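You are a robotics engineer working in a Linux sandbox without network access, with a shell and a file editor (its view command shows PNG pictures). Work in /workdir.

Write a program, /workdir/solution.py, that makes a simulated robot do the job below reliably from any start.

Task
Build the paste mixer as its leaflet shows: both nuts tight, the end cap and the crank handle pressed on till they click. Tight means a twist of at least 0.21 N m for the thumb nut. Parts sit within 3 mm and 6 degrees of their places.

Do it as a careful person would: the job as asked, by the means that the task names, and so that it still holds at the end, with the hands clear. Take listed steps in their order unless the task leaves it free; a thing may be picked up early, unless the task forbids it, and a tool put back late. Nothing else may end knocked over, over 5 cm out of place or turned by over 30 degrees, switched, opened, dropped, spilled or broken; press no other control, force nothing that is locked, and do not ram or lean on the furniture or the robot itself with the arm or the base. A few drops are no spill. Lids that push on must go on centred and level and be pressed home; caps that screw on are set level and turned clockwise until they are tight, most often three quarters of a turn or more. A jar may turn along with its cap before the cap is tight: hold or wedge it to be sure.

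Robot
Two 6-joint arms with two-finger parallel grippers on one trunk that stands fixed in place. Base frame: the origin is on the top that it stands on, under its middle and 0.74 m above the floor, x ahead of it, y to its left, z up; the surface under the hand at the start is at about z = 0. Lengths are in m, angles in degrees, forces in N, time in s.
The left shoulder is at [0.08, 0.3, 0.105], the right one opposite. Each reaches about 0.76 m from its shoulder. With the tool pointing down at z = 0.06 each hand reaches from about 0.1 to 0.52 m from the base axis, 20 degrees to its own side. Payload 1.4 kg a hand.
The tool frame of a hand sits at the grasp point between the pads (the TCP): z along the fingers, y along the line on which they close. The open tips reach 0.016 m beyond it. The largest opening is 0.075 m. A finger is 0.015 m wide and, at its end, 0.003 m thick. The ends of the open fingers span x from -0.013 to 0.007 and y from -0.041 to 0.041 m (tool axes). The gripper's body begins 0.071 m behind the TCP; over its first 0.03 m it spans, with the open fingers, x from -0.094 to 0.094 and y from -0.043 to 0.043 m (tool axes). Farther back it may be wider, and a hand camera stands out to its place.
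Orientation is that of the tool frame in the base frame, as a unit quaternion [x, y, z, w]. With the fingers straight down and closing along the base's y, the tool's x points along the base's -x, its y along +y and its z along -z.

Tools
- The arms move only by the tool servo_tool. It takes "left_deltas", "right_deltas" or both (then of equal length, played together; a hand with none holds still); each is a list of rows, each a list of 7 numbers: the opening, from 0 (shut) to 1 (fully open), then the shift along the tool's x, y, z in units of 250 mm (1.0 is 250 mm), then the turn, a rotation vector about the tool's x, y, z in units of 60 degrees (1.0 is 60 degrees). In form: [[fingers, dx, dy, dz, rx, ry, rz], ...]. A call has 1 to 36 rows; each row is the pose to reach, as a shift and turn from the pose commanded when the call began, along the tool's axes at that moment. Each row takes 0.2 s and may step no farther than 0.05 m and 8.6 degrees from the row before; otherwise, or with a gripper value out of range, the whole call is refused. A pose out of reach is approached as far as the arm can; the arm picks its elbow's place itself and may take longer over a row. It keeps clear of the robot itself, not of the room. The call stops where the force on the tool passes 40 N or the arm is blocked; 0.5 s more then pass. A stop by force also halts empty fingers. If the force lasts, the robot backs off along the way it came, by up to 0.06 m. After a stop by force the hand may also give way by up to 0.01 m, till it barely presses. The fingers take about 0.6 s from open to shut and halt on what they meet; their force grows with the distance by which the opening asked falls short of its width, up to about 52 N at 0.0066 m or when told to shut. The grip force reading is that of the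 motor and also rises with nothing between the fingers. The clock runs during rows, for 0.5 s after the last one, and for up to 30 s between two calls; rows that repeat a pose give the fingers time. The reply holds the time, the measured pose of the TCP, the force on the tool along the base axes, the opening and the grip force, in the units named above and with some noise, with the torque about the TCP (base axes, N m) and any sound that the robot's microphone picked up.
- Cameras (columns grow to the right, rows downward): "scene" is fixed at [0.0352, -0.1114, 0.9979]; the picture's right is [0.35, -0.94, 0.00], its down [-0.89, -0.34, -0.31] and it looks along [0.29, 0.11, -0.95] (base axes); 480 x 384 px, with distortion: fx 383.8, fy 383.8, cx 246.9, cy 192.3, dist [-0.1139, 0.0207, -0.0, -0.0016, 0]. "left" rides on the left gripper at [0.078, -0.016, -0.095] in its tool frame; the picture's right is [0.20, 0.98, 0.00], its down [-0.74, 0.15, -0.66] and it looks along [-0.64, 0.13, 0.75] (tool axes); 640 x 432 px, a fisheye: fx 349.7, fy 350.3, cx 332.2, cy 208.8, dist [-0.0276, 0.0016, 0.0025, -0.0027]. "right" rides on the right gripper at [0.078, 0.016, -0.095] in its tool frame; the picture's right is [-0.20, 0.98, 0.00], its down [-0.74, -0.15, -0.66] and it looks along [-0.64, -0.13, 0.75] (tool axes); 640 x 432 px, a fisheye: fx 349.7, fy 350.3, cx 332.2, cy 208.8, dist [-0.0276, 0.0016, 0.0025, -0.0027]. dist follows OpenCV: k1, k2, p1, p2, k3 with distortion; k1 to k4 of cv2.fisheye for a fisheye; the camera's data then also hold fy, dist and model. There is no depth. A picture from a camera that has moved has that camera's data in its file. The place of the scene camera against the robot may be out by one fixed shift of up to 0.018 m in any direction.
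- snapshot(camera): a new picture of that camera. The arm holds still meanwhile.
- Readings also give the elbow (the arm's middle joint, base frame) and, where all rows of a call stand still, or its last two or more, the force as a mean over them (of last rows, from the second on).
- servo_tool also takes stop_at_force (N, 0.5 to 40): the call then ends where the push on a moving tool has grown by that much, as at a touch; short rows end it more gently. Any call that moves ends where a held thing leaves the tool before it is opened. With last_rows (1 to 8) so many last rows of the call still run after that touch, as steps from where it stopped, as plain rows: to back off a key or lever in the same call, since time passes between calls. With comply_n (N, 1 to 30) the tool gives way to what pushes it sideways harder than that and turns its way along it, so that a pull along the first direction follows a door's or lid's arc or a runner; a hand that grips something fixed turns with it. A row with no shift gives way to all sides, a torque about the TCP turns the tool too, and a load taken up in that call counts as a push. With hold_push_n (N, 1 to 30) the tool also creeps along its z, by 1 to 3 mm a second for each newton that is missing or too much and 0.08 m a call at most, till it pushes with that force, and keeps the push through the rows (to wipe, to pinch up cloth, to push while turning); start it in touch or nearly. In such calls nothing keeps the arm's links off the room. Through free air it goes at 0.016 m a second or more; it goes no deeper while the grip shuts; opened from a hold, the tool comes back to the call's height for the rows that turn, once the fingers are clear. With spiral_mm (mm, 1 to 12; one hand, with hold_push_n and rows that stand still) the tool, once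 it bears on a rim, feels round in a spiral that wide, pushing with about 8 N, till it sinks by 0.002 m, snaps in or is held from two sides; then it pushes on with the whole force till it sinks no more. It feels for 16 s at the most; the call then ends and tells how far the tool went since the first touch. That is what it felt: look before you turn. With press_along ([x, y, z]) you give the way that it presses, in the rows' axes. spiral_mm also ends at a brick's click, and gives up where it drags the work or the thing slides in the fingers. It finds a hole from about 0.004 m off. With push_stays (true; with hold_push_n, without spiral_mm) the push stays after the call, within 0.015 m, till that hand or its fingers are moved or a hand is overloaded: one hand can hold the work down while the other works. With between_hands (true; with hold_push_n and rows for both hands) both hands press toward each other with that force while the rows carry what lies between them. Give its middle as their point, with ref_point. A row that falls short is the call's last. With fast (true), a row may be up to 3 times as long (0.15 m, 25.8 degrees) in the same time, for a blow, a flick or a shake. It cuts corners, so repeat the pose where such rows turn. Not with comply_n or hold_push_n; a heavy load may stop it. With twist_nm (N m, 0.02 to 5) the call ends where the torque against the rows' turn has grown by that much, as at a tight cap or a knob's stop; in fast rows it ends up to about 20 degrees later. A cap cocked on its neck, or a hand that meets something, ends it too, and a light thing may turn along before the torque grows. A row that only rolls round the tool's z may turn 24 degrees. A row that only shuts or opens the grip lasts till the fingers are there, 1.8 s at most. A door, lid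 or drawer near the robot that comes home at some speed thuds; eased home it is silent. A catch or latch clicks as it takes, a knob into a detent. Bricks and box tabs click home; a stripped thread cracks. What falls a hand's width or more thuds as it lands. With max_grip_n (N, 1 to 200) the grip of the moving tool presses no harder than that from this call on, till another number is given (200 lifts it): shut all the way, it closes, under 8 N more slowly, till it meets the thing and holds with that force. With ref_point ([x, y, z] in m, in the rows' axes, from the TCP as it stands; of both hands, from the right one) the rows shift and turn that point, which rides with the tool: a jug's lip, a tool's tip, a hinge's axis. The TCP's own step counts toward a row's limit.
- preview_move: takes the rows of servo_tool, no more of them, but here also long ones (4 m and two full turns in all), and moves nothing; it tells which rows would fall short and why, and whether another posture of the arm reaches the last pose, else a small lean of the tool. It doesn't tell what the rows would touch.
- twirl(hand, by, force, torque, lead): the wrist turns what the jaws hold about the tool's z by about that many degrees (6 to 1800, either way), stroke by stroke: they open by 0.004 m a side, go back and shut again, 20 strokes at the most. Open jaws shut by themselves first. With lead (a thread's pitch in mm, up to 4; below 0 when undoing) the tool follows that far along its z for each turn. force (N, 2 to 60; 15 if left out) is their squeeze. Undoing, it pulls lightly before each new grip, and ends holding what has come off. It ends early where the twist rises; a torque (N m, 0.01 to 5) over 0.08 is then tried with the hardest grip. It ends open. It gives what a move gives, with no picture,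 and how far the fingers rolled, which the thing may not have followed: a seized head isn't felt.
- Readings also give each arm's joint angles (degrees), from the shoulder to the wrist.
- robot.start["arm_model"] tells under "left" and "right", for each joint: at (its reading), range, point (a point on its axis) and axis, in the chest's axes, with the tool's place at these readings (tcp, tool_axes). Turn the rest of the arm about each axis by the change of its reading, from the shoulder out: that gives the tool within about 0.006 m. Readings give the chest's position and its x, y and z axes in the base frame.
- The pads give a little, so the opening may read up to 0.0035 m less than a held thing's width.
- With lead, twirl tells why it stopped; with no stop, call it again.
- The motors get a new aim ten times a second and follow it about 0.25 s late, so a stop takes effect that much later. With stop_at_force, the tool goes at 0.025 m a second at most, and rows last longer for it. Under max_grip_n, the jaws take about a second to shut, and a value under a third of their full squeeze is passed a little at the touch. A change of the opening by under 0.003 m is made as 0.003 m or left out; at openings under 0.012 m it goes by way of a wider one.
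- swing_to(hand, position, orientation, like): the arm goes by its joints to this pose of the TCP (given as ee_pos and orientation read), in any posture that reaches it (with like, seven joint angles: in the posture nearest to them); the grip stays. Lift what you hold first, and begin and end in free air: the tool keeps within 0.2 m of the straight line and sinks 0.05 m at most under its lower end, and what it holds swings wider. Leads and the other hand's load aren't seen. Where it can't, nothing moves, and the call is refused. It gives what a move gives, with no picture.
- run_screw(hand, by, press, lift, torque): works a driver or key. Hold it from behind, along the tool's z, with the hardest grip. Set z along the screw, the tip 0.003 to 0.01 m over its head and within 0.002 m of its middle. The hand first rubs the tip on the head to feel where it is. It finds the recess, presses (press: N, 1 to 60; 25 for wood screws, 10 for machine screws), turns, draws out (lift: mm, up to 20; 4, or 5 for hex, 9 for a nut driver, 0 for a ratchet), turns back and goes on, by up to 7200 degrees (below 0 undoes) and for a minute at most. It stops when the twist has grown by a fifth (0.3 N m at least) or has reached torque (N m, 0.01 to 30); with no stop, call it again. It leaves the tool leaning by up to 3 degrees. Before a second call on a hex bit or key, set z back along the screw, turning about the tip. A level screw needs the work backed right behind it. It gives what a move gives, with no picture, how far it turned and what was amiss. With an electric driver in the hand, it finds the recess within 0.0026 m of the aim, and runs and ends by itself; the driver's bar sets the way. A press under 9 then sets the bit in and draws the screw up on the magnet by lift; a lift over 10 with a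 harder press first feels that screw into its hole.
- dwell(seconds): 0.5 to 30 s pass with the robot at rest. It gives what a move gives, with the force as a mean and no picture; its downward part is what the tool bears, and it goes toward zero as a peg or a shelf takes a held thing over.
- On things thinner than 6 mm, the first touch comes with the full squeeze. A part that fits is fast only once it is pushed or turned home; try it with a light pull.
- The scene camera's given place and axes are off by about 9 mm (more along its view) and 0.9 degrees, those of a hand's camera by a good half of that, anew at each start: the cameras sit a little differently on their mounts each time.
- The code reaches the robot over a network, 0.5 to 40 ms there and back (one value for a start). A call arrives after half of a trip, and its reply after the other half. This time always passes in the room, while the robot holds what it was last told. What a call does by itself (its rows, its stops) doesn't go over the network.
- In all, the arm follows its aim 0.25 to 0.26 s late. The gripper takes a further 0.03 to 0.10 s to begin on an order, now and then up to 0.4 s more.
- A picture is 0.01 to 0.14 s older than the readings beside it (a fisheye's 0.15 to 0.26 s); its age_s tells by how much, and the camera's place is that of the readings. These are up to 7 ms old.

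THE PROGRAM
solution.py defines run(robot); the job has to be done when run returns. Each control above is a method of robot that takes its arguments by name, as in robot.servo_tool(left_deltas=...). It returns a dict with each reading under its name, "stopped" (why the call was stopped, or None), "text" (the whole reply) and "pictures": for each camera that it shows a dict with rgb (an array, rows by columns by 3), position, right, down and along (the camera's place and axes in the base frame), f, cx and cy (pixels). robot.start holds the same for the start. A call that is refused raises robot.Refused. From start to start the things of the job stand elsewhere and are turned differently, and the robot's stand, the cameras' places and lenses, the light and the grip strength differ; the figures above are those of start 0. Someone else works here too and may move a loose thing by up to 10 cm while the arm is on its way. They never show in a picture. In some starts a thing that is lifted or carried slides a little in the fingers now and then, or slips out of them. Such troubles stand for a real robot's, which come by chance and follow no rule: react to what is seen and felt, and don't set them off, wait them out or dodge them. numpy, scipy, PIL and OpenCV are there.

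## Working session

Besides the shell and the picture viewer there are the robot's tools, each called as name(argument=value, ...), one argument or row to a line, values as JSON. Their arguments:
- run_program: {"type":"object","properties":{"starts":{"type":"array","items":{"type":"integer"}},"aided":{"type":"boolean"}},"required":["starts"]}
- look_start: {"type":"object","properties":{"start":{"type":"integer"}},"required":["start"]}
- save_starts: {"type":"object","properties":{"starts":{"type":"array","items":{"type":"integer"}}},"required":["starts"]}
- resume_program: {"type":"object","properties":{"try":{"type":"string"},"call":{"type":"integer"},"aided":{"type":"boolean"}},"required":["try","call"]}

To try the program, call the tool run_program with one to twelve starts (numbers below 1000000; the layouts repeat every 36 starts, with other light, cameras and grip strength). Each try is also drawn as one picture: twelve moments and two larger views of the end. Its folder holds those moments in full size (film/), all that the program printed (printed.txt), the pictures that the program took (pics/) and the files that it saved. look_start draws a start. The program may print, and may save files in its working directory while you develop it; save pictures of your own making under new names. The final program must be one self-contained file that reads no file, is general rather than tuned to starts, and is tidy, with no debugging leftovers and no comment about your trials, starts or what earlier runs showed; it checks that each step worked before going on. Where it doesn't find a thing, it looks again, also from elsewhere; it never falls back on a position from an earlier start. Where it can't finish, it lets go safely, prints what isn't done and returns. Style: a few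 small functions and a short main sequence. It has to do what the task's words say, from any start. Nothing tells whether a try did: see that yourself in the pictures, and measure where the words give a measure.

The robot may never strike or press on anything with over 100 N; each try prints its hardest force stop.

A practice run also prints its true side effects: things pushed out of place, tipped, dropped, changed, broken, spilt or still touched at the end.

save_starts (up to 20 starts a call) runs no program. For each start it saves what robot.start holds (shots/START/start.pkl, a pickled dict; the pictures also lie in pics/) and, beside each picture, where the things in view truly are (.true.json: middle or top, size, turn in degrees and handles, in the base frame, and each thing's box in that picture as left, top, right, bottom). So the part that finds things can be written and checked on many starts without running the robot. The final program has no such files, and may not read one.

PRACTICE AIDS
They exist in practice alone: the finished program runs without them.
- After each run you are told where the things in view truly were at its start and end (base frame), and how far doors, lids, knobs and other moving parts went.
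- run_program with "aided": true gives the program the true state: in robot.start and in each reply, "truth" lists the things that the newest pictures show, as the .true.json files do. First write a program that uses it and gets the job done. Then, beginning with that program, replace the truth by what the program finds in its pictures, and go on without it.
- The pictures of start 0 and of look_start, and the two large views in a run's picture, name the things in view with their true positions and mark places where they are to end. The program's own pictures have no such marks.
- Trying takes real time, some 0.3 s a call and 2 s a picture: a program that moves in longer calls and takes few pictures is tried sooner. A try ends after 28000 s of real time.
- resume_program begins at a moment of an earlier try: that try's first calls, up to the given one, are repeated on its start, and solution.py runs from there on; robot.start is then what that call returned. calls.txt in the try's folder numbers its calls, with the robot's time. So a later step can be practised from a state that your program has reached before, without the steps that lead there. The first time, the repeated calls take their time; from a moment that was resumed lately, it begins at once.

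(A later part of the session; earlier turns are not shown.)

```bash
cd /workdir && cat src/00_head.py src/10_math.py src/35_kit.py src/40_belief.py
```

```text
"""Builds the paste mixer as its leaflet shows.

The hand cameras match outlines of the parts to their pictures. One Kalman filter keeps the poses of all parts
and the errors of both arms. Each part is found, gripped, lined up by sight, eased home by feel and checked.
"""
import cv2
import numpy as np
from numpy.linalg import inv, norm
from scipy.ndimage import gaussian_filter1d
from scipy.spatial.transform import Rotation

MM, DEG = 1e-3, np.pi / 180
UP = np.array([0.0, 0.0, 1.0])
RANDOM = np.random.default_rng(0)


class Setback(Exception):
    """A step did not work out and has to be tried afresh."""
# ---------------------------------------------------------------- poses

def turn(axis, angle):
    """Rotation matrices about the x, y or z axis (0, 1, 2)."""
    out = np.zeros(np.shape(angle) + (3, 3))
    i, j = (axis + 1) % 3, (axis + 2) % 3
    out[..., axis, axis] = 1
    out[..., i, i] = out[..., j, j] = np.cos(angle)
    out[..., j, i], out[..., i, j] = np.sin(angle), -np.sin(angle)
    return out


def pose(place=(0, 0, 0), axes=np.eye(3)):
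    out = np.zeros(np.broadcast_shapes(np.shape(place)[:-1], axes.shape[:-2]) + (4, 4))
    out[..., :3, :3], out[..., :3, 3], out[..., 3, 3] = axes, place, 1
    return out


def spin(angle, axis=2):
    return pose(axes=turn(axis, angle))


def rise(height):
    return pose(np.multiply.outer(height, UP))


def from_twist(twist):
    return pose(twist[..., :3], Rotation.from_rotvec(twist[..., 3:]).as_matrix())


def to_twist(T):
    return np.concatenate([T[..., :3, 3], Rotation.from_matrix(T[..., :3, :3]).as_rotvec()], -1)


def adjoint(T):
    R = T[:3, :3]
    return np.block([[R, np.cross(T[:3, 3], R.T).T], [0 * R, R]])


def moved(T, points):
    return np.atleast_2d(points) @ np.swapaxes(T[..., :3, :3], -1, -2) + T[..., None, :3, 3]


def unit(v):
    return v / (norm(v, axis=-1, keepdims=True) + 1e-12)


def heading(v):
    return np.arctan2(v[..., 1], v[..., 0])


def wrapped(angle, period):
    return (angle + period / 2) % period - period / 2


def spread(mm, degrees):
    """Standard deviations of a pose along and about its three axes."""
    return np.r_[np.ones(3) * mm * MM, np.ones(3) * degrees * DEG]
# ---------------------------------------------------------------- the kit and the hand, in mm

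POST, PIN, BEARING, THROW = 104.0, 61.0, 18.4, 43.5


def pale(paint, z, *loops):
    """Only the top of a pale solid stands out against the table."""
    return [Solid(paint, [z[1] - 0.1, z[1]], *loops), Solid(GREY, [z[0], z[1] - 0.1], *loops)]


def hole(paint, z, diameter):
    return Solid(tuple(c // 3 for c in paint), [z - 0.05, z + 0.05], disc(diameter))


def tube(paint, z, diameter, bore):
    return [Solid(paint, z, disc(diameter)), hole(paint, z[1], bore)]


ENDS = disc(11.3, POST), disc(11.3, -POST)
CRANK = np.vstack([rounded(66, 22, 10, 21)[:9], rounded(66, 22, 5, 21)[6:18], rounded(66, 22, 10, 21)[27:]])
SHAPES = {
    "base": [Solid(RED, [4, 16], rounded(250, 128, 1)), Solid(BLACK, [16, 23], disc(91.6), disc(80.8))]
    + [lathe(GLOSS, [16, 112, 113, 131], [10, 10, 8, 8], x) for x in (POST, -POST)],
    "deck": [Solid(RED, [0, 6], rounded(234, 54, 10), *ENDS, disc(24, BEARING), disc(24, -BEARING)),
             Solid(GLOSS, [6, 26], disc(8, PIN))],
    "cover": pale(WHITE, [0, 5], rounded(234, 44, 10), *ENDS, disc(19.3, PIN)),
    "stand": [Solid(WOOD, [0, 62], box(110, 38))],
    "leaflet": [Solid(WHITE, [4, 7], box(420, 10)), Solid(PAPER, [7, 265], box(420, 2), shift=[[0, 0], [-3, 146]]),
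                Solid(GLOSS, [0, 265], box(416, 192), scale=[[1, 1], [1, 0.02]], shift=[[0, 0], [96, 149]])],
    "bowl": [Glass(SHADE, [47.8, 48], disc(112.8), disc(106.4)), lathe(GLOSS, [0, 7, 18, 32, 46], [52, 78, 96, 108, 112])],
    "drive gear": [Solid(GREEN, [0, 10], cog(16, [(-3.2, 2), (0, 1.75), (2.5, 0.65)])), Solid(GREEN, [10, 49], disc(18)),
                   Solid(GREY, [49, 59], box(10, 10)), Solid(GLOSS, [59, 69], disc(7))],
    "long sleeve": tube(BLACK, [0, 56], 20, 11.2),
    "crank": [Solid(BLACK, [0, 10], CRANK, box(10.7, 10.7)), Solid(GLOSS, [10, 30], disc(8, THROW))],
    "short sleeve": tube(BLUE, [0, 30], 20, 11.2),
    "beater": [Solid(BLACK, [56, 64], disc(30)), Solid(BLACK, [50, 56], disc(22.6)), Solid(GLOSS, [64, 83], box(8, 8)),
               lathe(GLOSS, [0, 4, 22, 27, 50], [12, 20, 20, 5, 5])],
    "small gear": pale(IVORY, [0, 10], cog(12, [(-3.3, 2.2), (0, 1.75), (2.5, 0.7)]))
    + pale(IVORY, [10, 19], disc(19.7), box(8.8, 8.8)),
    "nut": tube(BRASS, [4, 14], 29.5, 8) + [Solid(GLOSS, [0, 4], disc(16)), hole(BRASS, 0, 8)],
    "handle": [lathe(WOOD, [0, 8, 27, 30], [14, 21.4, 22, 15])],
    "cap": [lathe(YELLOW, [0, 12.5, 14], [18, 18, 15]), hole(YELLOW, 0, 8)],
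    "bush": [Solid(BRASS, [7.9, 8], disc(18), disc(9)), Solid(BRONZE, [0, 7.9], disc(18))],
}
WALL = [Solid(GLOSS, [0, 900], box(200, 1600, 100))]
FINGER = np.array([[-66, -76, 8, 3.6, 22], [-48, -59.1, 8.2, 2.75, 19], [-30, -45.3, 8.1, 1.9, 12.6],
                   [-13, -29.8, 8, 0.9, 6.4], [2, -16.2, 7.4, 0, 5.1], [14.5, -5.1, 7.6, 0, 2.6], [15.7, -3.8, 7.3, 0, 2.2]])
PALM = [Solid(GLOSS, [-100, -66], rounded(104, 90, 10, -42)), Solid(GLOSS, [-200, -100], disc(70, -44))]


def finger(side):
    """FINGER lists, by z in the tool frame, the back and front edges, the inner face and the thickness."""
    return [Solid(paint, z, box(20, 20) + [10, 10 * side], scale=[(front - back) / 20, thick / 20], shift=[back, side * face])
            for paint, (z, back, front, face, thick) in ((BLACK, FINGER[1:].T), (GLOSS, FINGER[:2].T))]


def lying(middle, height, tilt=90):
    return pose([0, 0, height * MM], turn(1, tilt * DEG)) @ rise(-middle * MM)


FRAMEWORK = ("base", "deck", "cover")
PAIRS = ("long sleeve", "short sleeve", "beater", "small gear", "nut")
ROUND = ("bowl", "long sleeve", "short sleeve", "beater", "nut", "handle", "cap", "bush")
GEARS = ("drive gear", "small gear")
SQUARES = {"drive gear": (Solid(GREY, [49, 59], box(10, 10)), 4), "small gear": (Solid(GREY, [18.9, 19], box(8.8, 8.8)), 3),
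           "beater": (Solid(GREY, [64, 83], box(8, 8)), 6)}
FAINT = {"small gear": 0.75, "bowl": 0.75, "bush": 0.84}
RESTS = {name: [pose()] for name in SHAPES} | {
    "deck": [pose(), rise(12 * MM)], "cover": [pose(), rise(12 * MM)], "crank": [pose([-21 * MM, 0, 0])],
    "beater": [lying(58, 15, 83)], "handle": [lying(15, 11)], "long sleeve": [pose(), lying(28, 10)],
    "short sleeve": [pose(), lying(15, 10)], "cap": [pose(), lying(7, 9)], "drive gear": [pose(), lying(10, 24.6, 111)]}
FALLS = {"nut": [lying(9, 14.7), lying(14, 0, 180)], "cap": [lying(14, 0, 180)], "bush": [lying(4, 9)], "handle": [pose()],
         "crank": [pose(np.array([-21, 5 * side, 11]) * MM, turn(0, side * np.pi / 2)) for side in (1, -1)]}
# ---------------------------------------------------------------- what is believed about the scene

class Frame:
    """A pose on a parent frame, whose error is a part of the filter's state."""

    def __init__(self, parent, local, sigma):
        self.world, self.parent, self.local = parent.world, parent, local
        self.index = self.world.enrol(self, sigma)

    @property
    def pose(self):
        return self.parent.pose @ self.local

    def motion(self):
        """How the filter's state moves this frame, as a twist in the base frame."""
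        J = self.parent.motion()
        J[:, self.index] += adjoint(self.pose)
        return J

    def correct(self, error):
        self.local = self.local @ from_twist(error)

    def against(self, other):
        """How the filter's state moves this frame against another, in its own axes."""
        return adjoint(inv(self.pose)) @ (self.motion() - other.motion())

    def doubt(self, other):
        H = self.against(other)
        return H @ self.world.P @ H.T

    def attach(self, parent):
        H, P = self.against(parent), self.world.P
        self.parent, self.local = parent, inv(parent.pose) @ self.pose
        P[self.index] = H @ P
        P[:, self.index] = P @ H.T

    def recast(self, T):
        """Names another pose of the same rigid thing as the frame."""
        A, P = adjoint(inv(T) @ self.pose), self.world.P
        self.local = inv(self.parent.pose) @ T
        P[self.index] = A @ P[self.index]
        P[:, self.index] = P[:, self.index] @ A.T

    def loosen(self, sigma, axes=None, keep=1.0):
        """Adds doubt, given along and about the axes of a pose (its own by default)."""
        P, A = self.world.P, np.eye(6) if axes is None else adjoint(inv(self.pose) @ axes)
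        P[self.index] *= keep
        P[:, self.index] *= keep
        P[self.index, self.index] += A * sigma**2 @ A.T

    def put(self, parent, T, sigma, axes=None):
        self.parent, self.local = parent, inv(parent.pose) @ T
        self.loosen(sigma, axes, keep=0.0)

    def tie(self, other, T, sigma, axes=None):
        """Takes in that this frame is at the pose T, which moves with the other frame."""
        axes = self.pose if axes is None else axes
        error = to_twist(inv(axes) @ T @ inv(self.pose) @ axes)
        self.world.update(adjoint(inv(axes) @ self.pose) @ self.against(other), np.diag(sigma**-2), error / sigma**2)


class Joints(Frame):
    """The arm's chain: each joint has an unknown offset and sags by an unknown amount."""

    def __init__(self, parent):
        super().__init__(parent, np.eye(4), np.r_[np.radians([0.6, 0.7, 0.9, 2, 2, 2.5]), 0, 0.04, 0.05, 0.15, 0.2, 0])
        self.errors, self.reading = np.zeros((2, 6)), np.zeros(6)

    def bend(self, q):
        return self.errors[0] + self.errors[1] * levers(q)

    def correct(self, error):
        self.errors = self.errors + error.reshape(2, 6)
        points, axes, self.local = chain(self.reading + self.bend(self.reading))
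        twists = np.c_[np.cross(points, axes), axes].T
        self.twists = np.c_[twists, twists * levers(self.reading)]

    def motion(self):
        J = self.parent.motion()
        J[:, self.index] += adjoint(self.parent.pose) @ self.twists
        return J


class Body(Frame):
    """A frame with a shape."""

    def __init__(self, parent, name, solids, known=False):
        super().__init__(parent, np.eye(4), np.zeros(6))
        self.name, self.solids, self.known = name, solids, known
        self.fitted = self.trusted = self.handled = False
        low, high = np.min([s.low for s in solids], 0), np.max([s.high for s in solids], 0)
        self.middle, self.size = (low + high) / 2, high - low
        self.world.bodies.append(self)

    @property
    def centre(self):
        return moved(self.pose, self.middle)[0]

    @property
    def points(self):
        points = np.vstack([solid.points for solid in self.solids])
        return points[::len(points) // 150 + 1]

    @property
    def rests(self):
        return RESTS[self.name] + FALLS.get(self.name, []) * self.handled


class World:
    """The base frame, and the Kalman filter over the errors of all frames in it."""

    pose, clicks, area = np.eye(4), 0, True

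    def __init__(self):
        self.world, self.P, self.frames, self.bodies, self.arms = self, np.zeros((0, 0)), [], [], []

    def enrol(self, frame, sigma):
        index = slice(len(self.P), len(self.P) + len(sigma))
        self.P = np.pad(self.P, (0, len(sigma)))
        self.P[index, index] = np.diag(sigma**2)
        self.frames.append(frame)
        return index

    def motion(self):
        return np.zeros((6, len(self.P)))

    def update(self, H, information, pull):
        PH = self.P @ H.T
        gain = PH @ inv(np.eye(len(H)) + information @ H @ PH)
        self.P -= gain @ information @ PH.T
        self.P = (self.P + self.P.T) / 2
        for frame in self.frames:
            frame.correct(gain[frame.index] @ pull)

    def all(self, name):
        return [body for body in self.bodies if body.name == name]

    def now(self):
        """Returns to the arms' present readings after older pictures have been gone through."""
        for arm in self.arms:
            arm.assume(arm.reading, arm.width)

    def saved(self):
        return self.P.copy(), [dict(vars(frame)) for frame in self.frames]

    def restore(self, saved):
        self.P = saved[0].copy()
        for frame, state in zip(self.frames, saved[1]):
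            vars(frame).update(state)


class Rig:
    """Where an arm's hand, fingers and camera truly are, given its readings."""

    WANDER = spread(0.5, 0.18)

    def __init__(self, world, side):
        self.world, self.side, self.sign = world, side, 1 if side == "left" else -1
        self.root = pose([0.06, 0.3 * self.sign, 0.105])
        self.foot = Frame(world, self.root, spread([8, 3, 2.5], [0.25, 0.9, 0.1]))
        self.joints = Joints(self.foot)
        self.hand = Body(self.joints, "hand", PALM, known=True)
        self.hand.loosen(self.WANDER)
        self.camera = Frame(self.hand, MOUNT[side], spread([3, 3.5, 5], 0.4))
        self.fingers = [Body(self.hand, "finger", finger(side), known=True) for side in (1, -1)]
        world.arms.append(self)

    def assume(self, reading, width):
        keep = np.exp(-norm(reading - self.joints.reading) / (60 * DEG))
        self.joints.reading = reading
        self.joints.correct(np.zeros(12))
        self.hand.local = from_twist(keep * to_twist(self.hand.local))
        self.hand.loosen(self.WANDER * np.sqrt(1 - keep**2), keep=keep)
        for body, side in zip(self.fingers, (1, -1)):
            body.local = pose([0, side * width / 2, 0])

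    def pose_at(self, q):
        return self.foot.pose @ forward(q + self.joints.bend(q)) @ self.hand.local

    def reading_for(self, T):
        q = inverse(inv(self.foot.pose) @ T @ inv(self.hand.local))
        return q - self.joints.bend(q - self.joints.errors[0])
```

```bash
cd /workdir && cat src/55_find.py src/65_plan.py
```

```text
# ---------------------------------------------------------------- finding things

CELL = 2.5 * MM
MAP_X, MAP_Y = np.arange(-0.06, 0.7, CELL), np.arange(-0.7, 0.96, CELL)


def top_view(views, height):
    """The views' tones on a level plane, against those of the bare table."""
    total, weights = np.zeros((len(MAP_X), len(MAP_Y), 3), np.float32), 1e-3
    coarse = np.dstack(np.meshgrid(MAP_X[::4] + 1.5 * CELL, MAP_Y[::4] + 1.5 * CELL, height, indexing="ij"))
    fine = lambda grid: cv2.resize(np.float32(grid), total.shape[1::-1])
    for view in views:
        points = moved(inv(view.recall()), coarse)
        pixels = fine(view.project(points))
        weight = (sample(view.clear, pixels) * fine(norm(points, axis=-1) ** -6))[..., None]
        total, weights = total + weight * view.tones(pixels), weights + weight
    plan = (total + 1e-3 * tone(GREY)) / weights - tone(GREY)
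    table = cv2.medianBlur(np.uint8(np.clip(128 + 200 * plan[::4, ::4], 0, 255)), 15)
    return plan - np.clip(fine(table) - 128, [-80, -12, -12], [80, 12, 12]).astype(np.float32) / 200


def footprint(solids, T):
    """A filter that answers to the solids' shape, seen from above, on a ground of another colour."""
    reach = max(norm(moved(T, solid.points)[:, :2], axis=1).max() for solid in solids) + 15 * MM
    grid = np.arange(-round(reach / CELL), round(reach / CELL) + 1) * CELL
    points = moved(inv(T), np.dstack(np.meshgrid(grid, grid, 0, indexing="ij")).reshape(-1, 3))
    hits = np.min([solid.hit(moved(inv(T), 5 * UP)[0], points) for solid in solids], 0)
    inside = np.float32(np.isfinite(hits)).reshape(len(grid), -1)
    around = cv2.dilate(inside, np.ones((9, 9))) - cv2.dilate(inside, np.ones((3, 3)))
    return inside / inside.sum() - around / around.sum()


def guesses(body, views, near=None):
    """Poses at rest where the body's colour and size fit, the best first."""
    main, found = body.solids[0], []
    allowed = body.world.area if near is None else np.hypot(MAP_X[:, None] - near[0], MAP_Y - near[1]) < 0.2
    for rest, floor in ((rise(height) @ rest, floor) for height, floor in floors(body) for rest in body.rests):
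        middle, tall = pivot(body, rest)[2, 3], rest[2, 2] * np.ptp(main.z)
        plans = [top_view(views, middle + share * tall) for share in ((-0.35, 0.35) if tall > 25 * MM else (0,))]
        colour = np.maximum(likeness(plans, tone(main.paint) - tone(GREY)).min(0), 0) ** 3 * floor
        symmetric = not lies(rest) and body.name in ROUND + GEARS
        step = np.clip(6 * MM / body.size[0] * 2, 4 * DEG, 20 * DEG)
        poses = spin(np.arange(0, step if symmetric else np.pi, step)) @ rest
        alike = [solid for solid in body.solids if solid.paint == main.paint]
        answers = np.array([cv2.filter2D(colour, -1, footprint(alike, T), borderType=cv2.BORDER_CONSTANT) for T in poses])
        best = answers.max(0)
        for i, j in np.argwhere((best == cv2.dilate(best, np.ones((15, 15)))) & (best > 0.08) & allowed):
            found.append((best[i, j], pose([MAP_X[i], MAP_Y[j], 0]) @ poses[answers[:, i, j].argmax()]))
    return [T for _, T in sorted(found, key=lambda f: -f[0])]


def plot(bodies):
    """Where the bodies are on the map."""
    mask = np.zeros((len(MAP_X), len(MAP_Y)), np.uint8)
    for body in bodies:
        points = moved(body.pose, body.solids[0].points)[:, 1::-1]
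        cv2.fillConvexPoly(mask, cv2.convexHull(np.int32((points - [MAP_Y[0], MAP_X[0]]) / CELL + 0.5)), 1)
    return cv2.dilate(mask, np.ones((3, 3))) > 0


def taken(body):
    return plot(other for other in body.world.bodies if other.known and other is not body and other.parent is body.world)


def floors(body):
    """The heights at which the body may rest, and where: on the table or, if it can have fallen, on the mixer."""
    plates = [plate for plate in body.world.bodies if plate.name in FRAMEWORK and plate.fitted and body.handled]
    return [(0.0, ~taken(body))] + [(plate.pose[2, 3] + plate.solids[0].high[2], plot([plate])) for plate in plates]


def overlaps(body, T):
    """Whether the body would be inside another one at this pose."""
    vague = body.world.all("obstacle") + body.world.all("leaflet")
    return room(body.world, moved(T, body.solids[0].points[::7]), 0, [body, *vague]) < -5 * MM


def lies(T):
    return abs(T[2, 2]) < 0.7


def pivot(body, T):
    """A level frame in the middle of the body's main solid."""
    return pose(moved(T, (body.solids[0].low + body.solids[0].high) / 2)[0])


def lookalikes(body, T):
    """The poses that differ from this one only in small features."""
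    count = 12 if lies(T) else 1 + (body.name in ("deck", "cover", "crank"))
    return pivot(body, T) @ spin(np.arange(count) * 2 * np.pi / count) @ inv(pivot(body, T)) @ T


def lay(body, T, mm, degrees):
    """Supposes that the body is at rest within so much of this pose."""
    if body.name in ROUND and not lies(T):
        degrees = 0
    height, tilt = (6, 3) if body.name in ("deck", "cover") else (0.3, 0.8) if lies(T) else (0.05, 0.03)
    body.put(body.world, T, spread([mm, mm, height], [tilt, tilt, degrees]), pivot(body, T))
    body.known = True


def best_views(body, views, count):
    """The views that show most of the body."""
    def worth(view):
        points = moved(inv(view.recall()) @ body.pose, body.solids[0].points[::7])
        return np.mean(sample(view.clear, view.project(points)[None])[0] / norm(points, axis=1))
    return [view for view in sorted(views, key=worth, reverse=True)[:count] if worth(view) > 0.3]


def gleam(view, body):
    """How uneven the picture is where the body's bare steel should be; 1 where that cannot be seen."""
    camera = view.recall()
    points = moved(body.pose, np.vstack([solid.points for solid in body.solids if not solid.paint]))
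    points = points[::len(points) // 150 + 1]
    pixels = view.project(moved(inv(camera), points))[None]
    seen = backdrop(body.world, camera[:3, 3], points, [body])[0] & (sample(view.clear, pixels)[0] > 0)
    odd = (view.tones(pixels)[0] - tone(backdrop(body.world, camera[:3, 3], points)[1]))[seen]
    return np.median(norm(odd - np.median(odd, 0), axis=1)) if seen.mean() > 0.5 else 1.0


def trial(body, T, views):
    """How well the body fits the views near this pose, and the fitted pose. The belief stays as it was."""
    saved = body.world.saved()
    lay(body, T, 4, np.clip(0.4 / body.size[0], 3, 10))
    views = best_views(body, views, 4)
    first = [match(view, body, 0.35)[0] for view in views[:3]]
    score = 0.0
    if max(first, default=0) > 0.4:
        lay(body, body.pose, 0.7, 2)
        score = pooled([match(view, body) for view in views])
        if body.name in ("deck", "beater"):
            score *= min(1, *(gleam(view, body) / 0.05 for view in views)) ** 0.2
        if body.name == "cap" and lies(T):
            score *= 0.8
    T = body.pose
    body.world.restore(saved)
    return 0.0 if overlaps(body, T) else score, T


def locate(body, views, near=None):
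    """Searches the views for a loose body, and returns how well it matched. A poor match is only suspected."""
    body.known, best, found = False, 0.0, body.pose
    for guess in [T for T in guesses(body, views, near)[:60] if not overlaps(body, T)][:8 + 8 * body.handled]:
        if best < 0.8 or norm(pivot(body, guess) - pivot(body, found)) < 25 * MM:
            score, T = trial(body, guess, views)
            others = [trial(body, U, views) for U in lookalikes(body, T if score > 0.3 else guess)[1:] if score > 0.3 or lies(T)]
            best, found = max((best, found), (score, T), *others, key=lambda result: result[0])
    note("locate", body.name, round(best, 2), None if found is None else (found[:3, 3] / MM, lies(found)))  #DEV
    lay(body, found, 2, 3)
    body.known = best > 0.6
    for view in best_views(body, views, 6 * body.known):
        match(view, body)
    return best * body.known


def tell_apart(twins, views):
    """Locates two parts that look alike in either order, and keeps the better outcome."""
    world = twins[0].world
    before, outcomes = world.saved(), []
    for order in (twins, twins[::-1]):
        world.restore(before)
        outcomes.append((sum(locate(body, views) for body in order), world.saved()))
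    world.restore(max(outcomes, key=lambda outcome: outcome[0])[1])


def sight_square(view, part):
    """Tells how the square of a gear or beater is turned, by the edges in the picture that run along its own."""
    square, count = SQUARES[part.name]
    options, scores = part.pose @ spin(np.arange(count) * np.pi / 2 / count), np.r_[0.08, np.zeros(count - 1)]
    for k, T in enumerate(inv(view.recall()) @ options):
        seen = np.einsum("nij,nj->ni", square.faces, inv(T)[:3, 3] - square.points).max(1) > 0
        at, ahead = (view.project(moved(T, (square.points + d)[seen])) for d in (0, square.tangents))
        run, around = 1.5 * unit(ahead - at), at + np.indices((3, 3)).reshape(2, -1).T[:, None] - 1
        across, along = (norm(view.tones(around + d) - view.tones(around - d), axis=-1) for d in (run[:, ::-1] * [1, -1], run))
        scores[k] += np.mean((across - along) / (across + along + 0.05), 1).max()
    note("  square", ["%.2f" % s for s in scores], "CHANGED" * bool(scores.argmax()))  #DEV
    part.recast(options[scores.argmax()])


def sight_rim(view, bowl, seat):
    """Finds the bowl near its seat by its rim, which is a dark ring when seen from straight above."""
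    match(view, seat.parent)
    shifts = np.dstack(np.meshgrid(*2 * [np.arange(-8, 8.1, 0.25)], 0)).reshape(-1, 1, 3) * MM
    rim = turn(2, np.radians(np.arange(0, 360, 4))) @ [54.7 * MM, 0, 47 * MM]
    pixels = view.project(moved(inv(view.recall()) @ seat.pose, shifts + rim))
    brightness = view.tones(pixels)[..., 0] @ sample(view.clear, pixels).min(0)
    bowl.put(seat.parent, seat.pose @ pose(shifts[brightness.argmin(), 0]), spread(0.5, 0.3))
# ---------------------------------------------------------------- choosing grips

TIPS = np.array([[7.3, 0, 15.7], [-3.8, 0, 15.7], [-16, 0, 2]]) * MM
GRIPS = {"long sleeve": (20, 41), "short sleeve": (20, 17), "bush": (18, 8.4), "drive gear": (18, 33),
         "small gear": (20, 19.2), "nut": (29.5, 10.5), "cap": (18, 9.7), "beater": (13, 74), "handle": (29, 20),
         "crank": (22, 8.4), "deck": (54, 1), "cover": (44, 1), "bowl": (17, 47.5)}
ENDWAYS = {"beater": (57, 11.7), "handle": (15, -1)}
CRANK_PIN = np.array([THROW, 0, 22]) * MM


def pointing(place, azimuth, tilt):
    """Hand poses with the pads at a place; the fingers lean from straight down toward the azimuth."""
    return pose(place, turn(2, azimuth) @ turn(1, -tilt) @ np.diag([-1.0, 1, -1])) @ pose(-PAD)


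def grips(part, T):
    """Ways to hold the part where it rests at T, as hand poses in the part's frame."""
    width, height = np.array(GRIPS[part.name]) * MM
    tilts = np.radians(np.arange(-40, 61, 5) + RANDOM.uniform(-5, 5))[:, None]
    around = np.radians(np.arange(0, 360, 15) + RANDOM.uniform(0, 15))
    if lies(T):
        spot = T @ pose(CRANK_PIN if part.name == "crank" else height * UP)
        rolls = spot @ spin(np.radians([0, -20, 20])) @ inv(spot)
        hands = rolls[:, None, None] @ pointing(spot[:3, 3], heading(T[:3, 2]) + np.array([0, np.pi]), tilts)
    elif part.name == "bowl":
        rims = T @ spin(around) @ pose([0, 55.5 * MM, height], turn(0, -16 * DEG))
        hands = rims[:, None, None] @ pointing(0 * UP, np.array([0, np.pi]), tilts[6:15:2]) @ pose([6 * MM, 0, 11 * MM])
    elif part.name in ("deck", "cover"):
        places = [[x * MM, 0, height + z * MM] for x in range(-45, 46, 15) for z in (0, 6)]
        hands = T @ pointing(np.array(places)[:, None, None], np.array([0, np.pi]), tilts[2:19:2])
    elif part.name == "crank":
        places = [[x * MM, 0, height] for x in (4, 4, 14, 14)] + len(around) * [CRANK_PIN]
        hands = T @ pointing(np.array(places), np.r_[0, np.pi, 0, np.pi, around], tilts[2:19:2])
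    else:
        hands = pointing(moved(T, height * UP)[0], around, tilts[2::2])
    hands = hands.reshape(-1, 4, 4)
    pad = moved(hands, PAD)[:, 0, 2]
    tip = moved(hands, TIPS)[..., 2].min(1)
    roll = np.abs(hands[:, 2, 1]) * lies(T)
    lowest = moved(T, part.points)[:, 2].min()
    floor = lowest * (lowest > 13 * MM and part.name not in FRAMEWORK)
    held = inv(T) @ rise(np.maximum(pad - 7.2 * MM, floor + 1.2 * MM + roll * (width / 2 + 7 * MM)) - tip) @ hands
    if lies(T):
        balls = hand_balls(width)
        held = held[(part.solids[0].gap(moved(held, balls[:, :3])) > balls[:, 3] - MM).all(1)]
    if part.name in ENDWAYS:
        z, out = np.array(ENDWAYS[part.name]) * MM
        hands = pose([0, out, z], turn(0, -np.pi / 2)) @ pointing(0 * UP, np.array([0, np.pi]), 0)
        held = np.vstack([held, *(spin(around)[:, None] @ hands)])
    return held


def poorness(part, T, held):
    """How ill each grip suits fitting the part: askew, far from its middle, or with no sight of the mixer."""
    place, sight = moved(held, PAD)[:, 0], held[:, 2, :3] @ [-0.64, 0, 0.75]
    cost = (np.arccos(-held[:, 2, 2].clip(-1, 1)) / (45 * DEG)) ** 2 + 6 * np.maximum(sight + 0.3, 0)
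    if lies(T):
        cost += 10 * np.abs((T @ held)[:, 2, 1]) + 10 * np.abs(held[:, 2, 1])
    if part.name in ("deck", "cover"):
        cost += (place[:, 0] / (35 * MM)) ** 2 + place[:, 2] / (8 * MM)
    if part.name == "crank":
        cost += (place[:, 0] / (14 * MM)) ** 2
    return cost


def strain(arm, T, lifts):
    """How awkward it is for the arm to hold the hand at each pose and at the given heights above it."""
    q = arm.reading_for(rise(np.array(lifts))[:, None] @ T)
    spare = slack(q).min(0)
    cost = 0.5 * np.exp(-spare / (8 * DEG)) + ((q[0, :, 4:] / np.radians([60, 150])) ** 2).sum(1)
    return np.where(spare > DEG, cost + 8 * (spare < 4 * DEG) + np.exp(-fold(q).min(0) / (10 * MM)), np.inf)


def crowding(arm, T, width, ignore):
    """How close the hand comes to other things on its way down to each pose."""
    gap = arm.room(rise(np.array([3, 18, 38]) * MM)[:, None] @ T, width, (arm.other.hand, *arm.other.fingers, *ignore), False)
    cost = 3 * np.exp(-gap / (3.5 * MM)).sum(0) + 8 * (gap.min(0) < 2.5 * MM)
    for blocked in arm.blocked if len(T) else []:
        cost += 8 * np.exp(-np.sum((to_twist(inv(blocked) @ T) / spread(50, 25)) ** 2, 1))
    return np.where(gap.min(0) > -3 * MM, cost, np.inf)


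def best_carry(arm, part, T, goals, lift, held=None, aside=0.0):
    """The cheapest way for an arm to take the part from T to one of the goals: cost, grip and goal."""
    width, best = GRIPS[part.name][0] * MM, (np.inf, None, None)
    if held is None:
        held = grips(part, T)
        hands = T @ held @ pose([0, aside, 0])
        cost = poorness(part, T, held) + strain(arm, hands, [0, 40 * MM])
        cost[np.abs(aside * hands[:, 2, 1]) > 3 * MM] = np.inf
        good = np.argsort(cost)[:min(np.isfinite(cost).sum(), 200)]
        held, cost = held[good], cost[good] + crowding(arm, hands[good], width + 11 * MM + 2 * abs(aside), [part])
    else:
        held, cost = held[None], np.zeros(1)
    hands = (goals[:, None] @ held).reshape(-1, 4, 4)
    cost = np.tile(cost, len(goals)) + strain(arm, hands, [-10 * MM, lift + 10 * MM])
    order = np.argsort(cost)[:min((cost < 60).sum(), 900)]
    while len(order) and cost[order[0]] + 5 < best[0]:
        batch, order = order[:60], order[60:]
        total = cost[batch] + crowding(arm, hands[batch], width + 7 * MM, [part])
        if total.min() < best[0]:
            goal, grip = divmod(batch[total.argmin()], len(held))
            best = total.min(), held[grip], goals[goal]
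    return best


def resting_places(part, rests, count):
    """Poses for the part on bare table, well clear of everything else."""
    world = part.world
    free = cv2.distanceTransform(np.uint8(world.area & ~taken(part)), cv2.DIST_L2, 5) * CELL
    cells = np.argwhere((free > 35 * MM) & (np.abs(MAP_X[:, None] - 0.32) < 0.18) & (np.abs(MAP_Y - 0.05) < 0.5))
    cells = cells[RANDOM.integers(len(cells), size=10 * count)]
    places = pose(np.c_[MAP_X[cells[:, 0]], MAP_Y[cells[:, 1]], 0 * cells[:, 0]], turn(2, RANDOM.uniform(0, 7, len(cells))))
    places = places @ np.array(rests)[RANDOM.integers(len(rests), size=len(places))]
    cells = np.int32((moved(places, part.solids[0].points[::9])[..., :2] - [MAP_X[0], MAP_Y[0]]) / CELL)
    return places[free[cells[..., 0], cells[..., 1]].min(1) > 22 * MM][:count]


def plan_carry(part, goals, lift):
    """Arm and grip for the next carry, how far aside the hand comes down, and the stop on the table if one is needed."""
    arms, T = part.world.arms, part.pose
    plans = [(*best_carry(arm, part, T, goals, lift)[:2], None, arm, 0.0) for arm in arms]
    for k, stop in enumerate(resting_places(part, part.rests[:1 + (T[2, 2] < 0.7)], 80)):
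        if min(plan[0] for plan in plans) < 5 + k / 6:
            break
        aside = RANDOM.uniform(-1, 1) * min(32 - GRIPS[part.name][0] / 2, 24) * MM * (k > 10) * (k % 2)
        stops = stop @ spin(np.arange(8 if part.name in ROUND and not lies(stop) else 1) * np.pi / 4)
        first = min(((*best_carry(arm, part, T, stops, 30 * MM, None, aside), arm) for arm in arms), key=lambda plan: plan[0])
        if np.isfinite(first[0]):
            second = min(best_carry(arm, part, stop, goals, lift)[0] for arm in arms)
            plans.append((0.4 * first[0] + min(second, 30) + 2 + abs(aside) / (12 * MM), *first[1:], aside))
    cost, held, stop, arm, aside = min(plans, key=lambda plan: plan[0])
    note("plan", part.name, arm.side, "cost %.1f" % cost, "" if stop is None else "stop", len(plans), "tilt", None if held is None else round(np.arccos(-held[2, 2]) / DEG), "aside %.0f" % (aside / MM))  #DEV
    if not np.isfinite(cost):
        find(part)
        raise Setback("no grip reaches the " + part.name)
    return arm, held, aside, stop


def plan_stroke(nut, seat):
    """The arm and the hand poses, about the upright nut, of the best clockwise stroke."""
    plans = []
    for arm in nut.world.arms:
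        for tilt in range(0, 51, 5):
            held = pointing(11.5 * MM * UP, np.radians(np.arange(360, -360, -10)), tilt * DEG)
            cost = strain(arm, seat.pose @ held, [0, 35 * MM]) + crowding(arm, seat.pose @ held, 46 * MM, [nut]) / 4
            cost[1:][np.abs(np.diff(arm.reading_for(seat.pose @ held)[:, 5])) > 1] = np.inf
            for count in range(5, 22, 2):
                means = np.lib.stride_tricks.sliding_window_view(cost, count).mean(1)
                plans.append((means.min() + (tilt / 30) ** 2 + 50 / count, arm, held[means.argmin():][:count:2]))
    cost, arm, held = min(plans, key=lambda plan: plan[0])
    note("stroke", arm.side, "cost %.1f" % cost, "tilt", round(np.arccos(-held[0, 2, 2]) / DEG), "degrees", 20 * len(held) - 20)  #DEV
    if not np.isfinite(cost):
        raise Setback("no hand can turn the nut")
    return arm, held


def plan_press(part):
    """The arm and the hand pose that best set the shut fingertips on top of the part."""
    top = moved(part.pose, part.size[2] * UP)[0]
    if part.name == "handle":
        top -= 4 * MM * part.parent.pose[:3, 0]
    hands = pointing(top, np.radians(np.arange(0, 360, 15)), np.radians(np.arange(10, 51, 5))[:, None]).reshape(-1, 4, 4)
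    hands[:, :3, 3] += top - moved(hands, TIPS[0])[:, 0]
    plans = []
    for arm in part.world.arms:
        cost = strain(arm, hands, [-15 * MM, 25 * MM]) + crowding(arm, hands, 30 * MM, [part])
        cost += [(norm(lead_for(q, 25 * UP)[3:]) / (6 * DEG)) ** 2 for q in arm.reading_for(hands)]
        plans.append((cost.min(), arm, hands[cost.argmin()]))
    cost, arm, T = min(plans, key=lambda plan: plan[0])
    note("press", arm.side, "cost %.1f" % cost, "tilt", round(np.arccos(-T[2, 2]) / DEG), lead_for(arm.reading_for(T), -25 * UP) / DEG)  #DEV
    if not np.isfinite(cost):
        raise Setback("no hand can press the " + part.name)
    return arm, T
```

```bash
cd /workdir && cat src/70_look.py src/90_main.py
```

```text
# ---------------------------------------------------------------- looking

SWEEP = ([(yaw, -35, 108, 84, 0, 0) for yaw in (25, 0, -25, -50)]
         + [(yaw, -25, 100, 84, 25, -90) for yaw in (-25, 5, 35, 65, 95)]
         + [(yaw, 12, 70, 80, -25, 90) for yaw in (20, 0, -20, -40, -60)]
         + [(yaw, -15, 95, 84, -20, 100) for yaw in (-65, -90)])


def sweep(arm, earlier=()):
    """Pictures of the whole table from high above, but for those taken earlier."""
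    views = []
    arm.other.park()
    arm.opening = 20 * MM
    for degrees in SWEEP:
        goal = np.radians(degrees) * arm.mirror
        fresh = all(view.arm is not arm or norm(view.reading - goal) > 10 * DEG for view in earlier)
        if fresh and arm.room(arm.pose_at(goal)) > 19 * MM:
            arm.travel(goal)
            views.append(arm.snap())
    arm.park()
    return views


def sight_fingers(arm):
    """Finds how the camera sits on the hand, from the fingers against the wall."""
    arm.follow([np.radians([0, 5, 70, 75, 0, 0]), np.radians([-10, -40, 90, 50, 0, 0]) * arm.mirror])
    for opening in (75, 50, 28):
        arm.glide(opening=opening * MM)
        view = arm.snap()
        shares = [match(view, finger)[0] for finger in arm.fingers]
        note("fingers", np.round(shares, 2))  #DEV
    arm.park()


def add_obstacle(world, solids, T=np.eye(4)):
    obstacle = Body(world, "obstacle", solids, known=True)
    obstacle.local = T
    return obstacle


def landmark(body, views, doubt, near=None):
    """Finds a large thing that lies across in front of the robot."""
    for T in [T for T in guesses(body, views, near) if abs(T[0, 0]) < 0.6][:3]:
        saved = body.world.saved()
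        lay(body, T @ spin(np.pi * (T[1, 0] > 0)), doubt, 5)
        shares = [match(view, body)[0] for view in best_views(body, views, 20)]
        note(body.name, np.round(shares, 2))  #DEV
        if np.median(shares[:8]) > 0.6:
            return
        body.world.restore(saved)
    raise Setback("the %s is nowhere to be seen" % body.name)


def side_wall(views, nearest):
    """How far to the left the dark line runs where table and wall meet."""
    strip = cv2.GaussianBlur(top_view(views, 0)[np.abs(MAP_X - 0.35) < 0.2, :, 0], (0, 0), 2)
    profile = np.median(cv2.erode(strip, np.ones((1, 5))), 0)
    return max(nearest, MAP_Y[np.where(np.abs(MAP_Y - nearest - 0.1) < 0.1, profile, np.inf).argmin()])


def map_clutter(world, views):
    """Notes whatever else of wood or copper stands about."""
    plan = top_view(views, 12 * MM)
    known = np.uint8(taken(world.arms[0].hand))
    brown = np.uint8(likeness(plan[..., 1:], (tone(WOOD) - tone(GREY))[1:]) > 0.75) & ~known
    fringe = cv2.dilate(known, np.ones((9, 9)))
    tall = cv2.morphologyEx(brown, cv2.MORPH_OPEN, np.ones((13, 13)))
    for mask, height in ((tall, 100), (brown & ~cv2.dilate(tall, np.ones((9, 9))), 12)):
        for contour in cv2.findContours(mask, cv2.RETR_EXTERNAL, cv2.CHAIN_APPROX_SIMPLE)[0]:
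            if np.ptp(contour, axis=0).max() * CELL > 45 * MM and not fringe[contour[..., 1], contour[..., 0]].all():
                add_obstacle(world, [Solid(GLOSS, [0, height], (contour[:, 0, ::-1] * CELL + [MAP_X[0], MAP_Y[0]]) / MM)])


def survey(world):
    """Calibrates both arms on the mixer's base, then finds the walls and the parts."""
    add_obstacle(world, [lathe(GLOSS, [0, 60, 61, 600], [120, 120, 76, 76])])
    wall = add_obstacle(world, WALL, pose([0.3, 0.5, 0]) @ spin(np.pi / 2))
    for arm in world.arms:
        add_obstacle(world, [Solid(GLOSS, [0, 20], box(76, 204)), Solid(GLOSS, [20, 150], disc(80))], rise(-0.105) @ arm.root)
        sight_fingers(arm)
    views = [view for arm in world.arms for view in sweep(arm)]
    base, leaflet = world.all("base")[0], world.all("leaflet")[0]
    landmark(base, views, 15)
    base.fitted = True
    landmark(leaflet, views, 30, base.centre + [0.3, 0, 0])
    left = side_wall(views, leaflet.centre[1] + 0.5)
    wall.local[1, 3], world.area = left - 0.01, (MAP_Y < left - 0.03) & (MAP_Y > left - 1.13)
    add_obstacle(world, WALL, pose([leaflet.centre[0] + 0.1, 0, 0]))
    world.now()
    views += sweep(world.arms[0], views)
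    twins = world.all("cap") + world.all("bush")
    for body in world.bodies:
        if not body.known and body not in twins:
            locate(body, views)
    tell_apart(twins, views)
    map_clutter(world, views)
    world.now()


def look(arm):
    """Takes a picture and matches the mixer, which may have been nudged. Returns the matched share."""
    mixer = [body for body in arm.world.bodies if body.name in FRAMEWORK and body.fitted]
    view = arm.snap()
    in_sight = sum(Outline(view, body).length for body in mixer) > 200
    jolts = {mixer[0]: spread([2, 2, 0], [0, 0, 1]), arm.hand: spread([2, 2, 1], 0.6)}
    share = track(view, mixer, jolts, enough=0.5 * in_sight)
    return share if in_sight else 1.0


def viewpoints(arm, place, distance, steepest=10, flattest=60):
    """Joint angles from which the camera has a free sight of a place, the nearest first."""
    count = 3000
    T = pointing(0 * UP, RANDOM.uniform(-np.pi, np.pi, count), RANDOM.uniform(-35, 45, count) * DEG)
    T = T @ spin(RANDOM.uniform(-50, 50, count) * DEG, 0)
    eye, spot = np.moveaxis(moved(T @ arm.camera.local, np.array([0 * UP, distance * unit(np.array([0, -0.27, 1]))])), 1, 0)
    T[:, :3, 3] += place - spot
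    q, slope = arm.reading_for(T), np.arccos((eye - spot)[:, 2] / distance) / DEG
    good = np.flatnonzero((slack(q) > 3 * DEG) & (fold(q) > 0) & (slope > steepest) & (slope < flattest))[:150]
    good = good[arm.room(T[good]) > 15 * MM]
    good = good[np.argsort(norm(q[good] - arm.reading, axis=1))]
    return q[good], (place + eye - spot)[good]


def views_of(arm, place, distance, count, ignore=(), **slopes):
    """Pictures of a place from different sides."""
    views, (options, eyes) = [], viewpoints(arm, place, distance, **slopes)
    while len(views) < count and len(options):
        apart = 0.0
        if backdrop(arm.world, eyes[0], 0.9 * place + 0.1 * eyes[:1], (arm.hand, *arm.fingers, *ignore))[0][0]:
            arm.other.park()
            arm.travel(options[0])
            views.append(arm.snap())
            apart = 0.5 * distance
        others = norm(eyes - eyes[0], axis=1) > apart
        options, eyes = options[others], eyes[others]
    return views


def find_mixer(arm):
    base = arm.world.all("base")[0]
    views = views_of(arm, base.centre * [1, 1, 0], 0.36, 4, arm.world.bodies, flattest=45)
    try:
        landmark(base, views, 15, base.centre)
    finally:
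        arm.world.now()


def look_for(part, place, distance):
    arm = part.world.arms[int(place[1] < 0)]
    arm.other.park()
    views = views_of(arm, place, distance, 3, [part], steepest=20 if part.known else 10, flattest=45)
    if views:
        locate(part, views, place)
        part.world.now()
    return part.known


def find(part):
    """Looks for a part that is not where it was thought: near that place, behind the stand, on the mixer, all over."""
    world, before = part.world, part.centre
    places = [before * [1, 1, 0] + 20 * MM * UP] if norm(before[:2]) > 50 * MM else []
    places += [stand.centre + [0.07, 0, 0] for stand in world.all("stand") if stand.known]
    places += [base.centre * [1, 1, 2] for base in world.all("base") if part.handled]
    part.known = part.fitted = False
    if not any(look_for(part, place, 0.26) for place in places):
        locate(part, [view for arm in world.arms for view in sweep(arm)])
        world.now()
    if not part.known or part.handled and not look_for(part, part.centre, 0.19):
        raise Setback("the %s is nowhere to be seen" % part.name)
    part.trusted = norm(part.centre - before) < 6 * MM
# ---------------------------------------------------------------- the job

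def steps(world):
    """The leaflet: each part, how it goes on, and where."""
    base, deck, drive, crank = (world.all(name)[0] for name in ("base", "deck", "drive gear", "crank"))
    for x in (-POST, POST):
        yield "long sleeve", fit, Seat(base, x, 16, 115)
    yield "bowl", fit_bowl, Seat(base, 0, 16, 10)
    yield "deck", fit, Seat(base, 0, 72, 59, ways=1)
    yield "bush", fit, Seat(deck, PIN, 6, 20)
    for x, phase in ((-BEARING, 0), (BEARING, 15)):
        yield "beater", fit, Seat(deck, x, -50, 56, ways=12, phase=phase)
    yield "drive gear", fit, Seat(deck, PIN, 14, 12, ways=4)
    for beater in sorted(world.all("beater"), key=lambda body: norm(body.centre - drive.centre)):
        yield "small gear", fit, Seat(beater, 0, 64, 18.5, ways=4)
    for x in (-POST, POST):
        yield "short sleeve", fit, Seat(base, x, 78, 53)
    yield "cover", fit, Seat(base, 0, 108, 47, ways=1)
    for x in (-POST, POST):
        yield "nut", screw_on, Seat(base, x, 113, 18)
    drive.recast(max(drive.pose @ spin(np.arange(4) * np.pi / 2), key=lambda T: T[:3, 0] @ base.pose[:3, 0]))
    yield "crank", fit_crank, Seat(drive, 0, 49, 20, ways=1)
    yield "cap", press_on, Seat(drive, 0, 59, 10)
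    yield "handle", press_on, Seat(crank, THROW, 10, 20)


def free_hands(world):
    """Puts down what a hand still holds, or looks for it if it has fallen."""
    for arm in world.arms:
        part = arm.load
        if part and arm.empty:
            arm.load = None
            part.attach(world)
            find(part)
        elif part:
            put_aside(arm, part)
            find(part)
        elif not arm.opening:
            arm.glide(opening=44 * MM)


def persist(action, *arguments, tries=10):
    """Does something, afresh after each setback. Tells whether it got done."""
    for _ in range(tries):
        try:
            action(*arguments)
            return True
        except Setback as trouble:
            print("Setback:", trouble)
            note("SETBACK", trouble)  #DEV
    return False


def install(world, name, skill, seat):
    """One step of the leaflet, with the nearest loose part of its kind."""
    free_hands(world)
    if not seat.part:
        loose = [body for body in world.all(name) if not body.fitted]
        seat.part = min(loose, key=lambda body: (not body.known, norm(body.centre - seat.pose[:3, 3])))
    if not seat.part.known:
        find(seat.part)
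    skill(seat.part, seat)


def withdraw(world):
    free_hands(world)
    for arm in world.arms:
        arm.park()


def assemble(world):
    """Returns what is left undone, if anything."""
    first = resume(world)  #DEV
    if first < 0 and not persist(survey, world, tries=1):
        return "everything"
    for k, (name, skill, seat) in enumerate(steps(world)):
        if k < first: continue  #DEV
        checkpoint(world, k, name)  #DEV
        if not persist(install, world, name, skill, seat):
            return "the %s and all that follows it" % name
    return None


def run(robot):
    world = World()
    for side in ("left", "right"):
        Arm(world, robot, side)
    for name, solids in SHAPES.items():
        for _ in range(1 + (name in PAIRS)):
            Body(world, name, solids)
    undone = assemble(world)
    persist(withdraw, world)
    print("Not done: %s." % undone if undone else "The paste mixer is built.")
```

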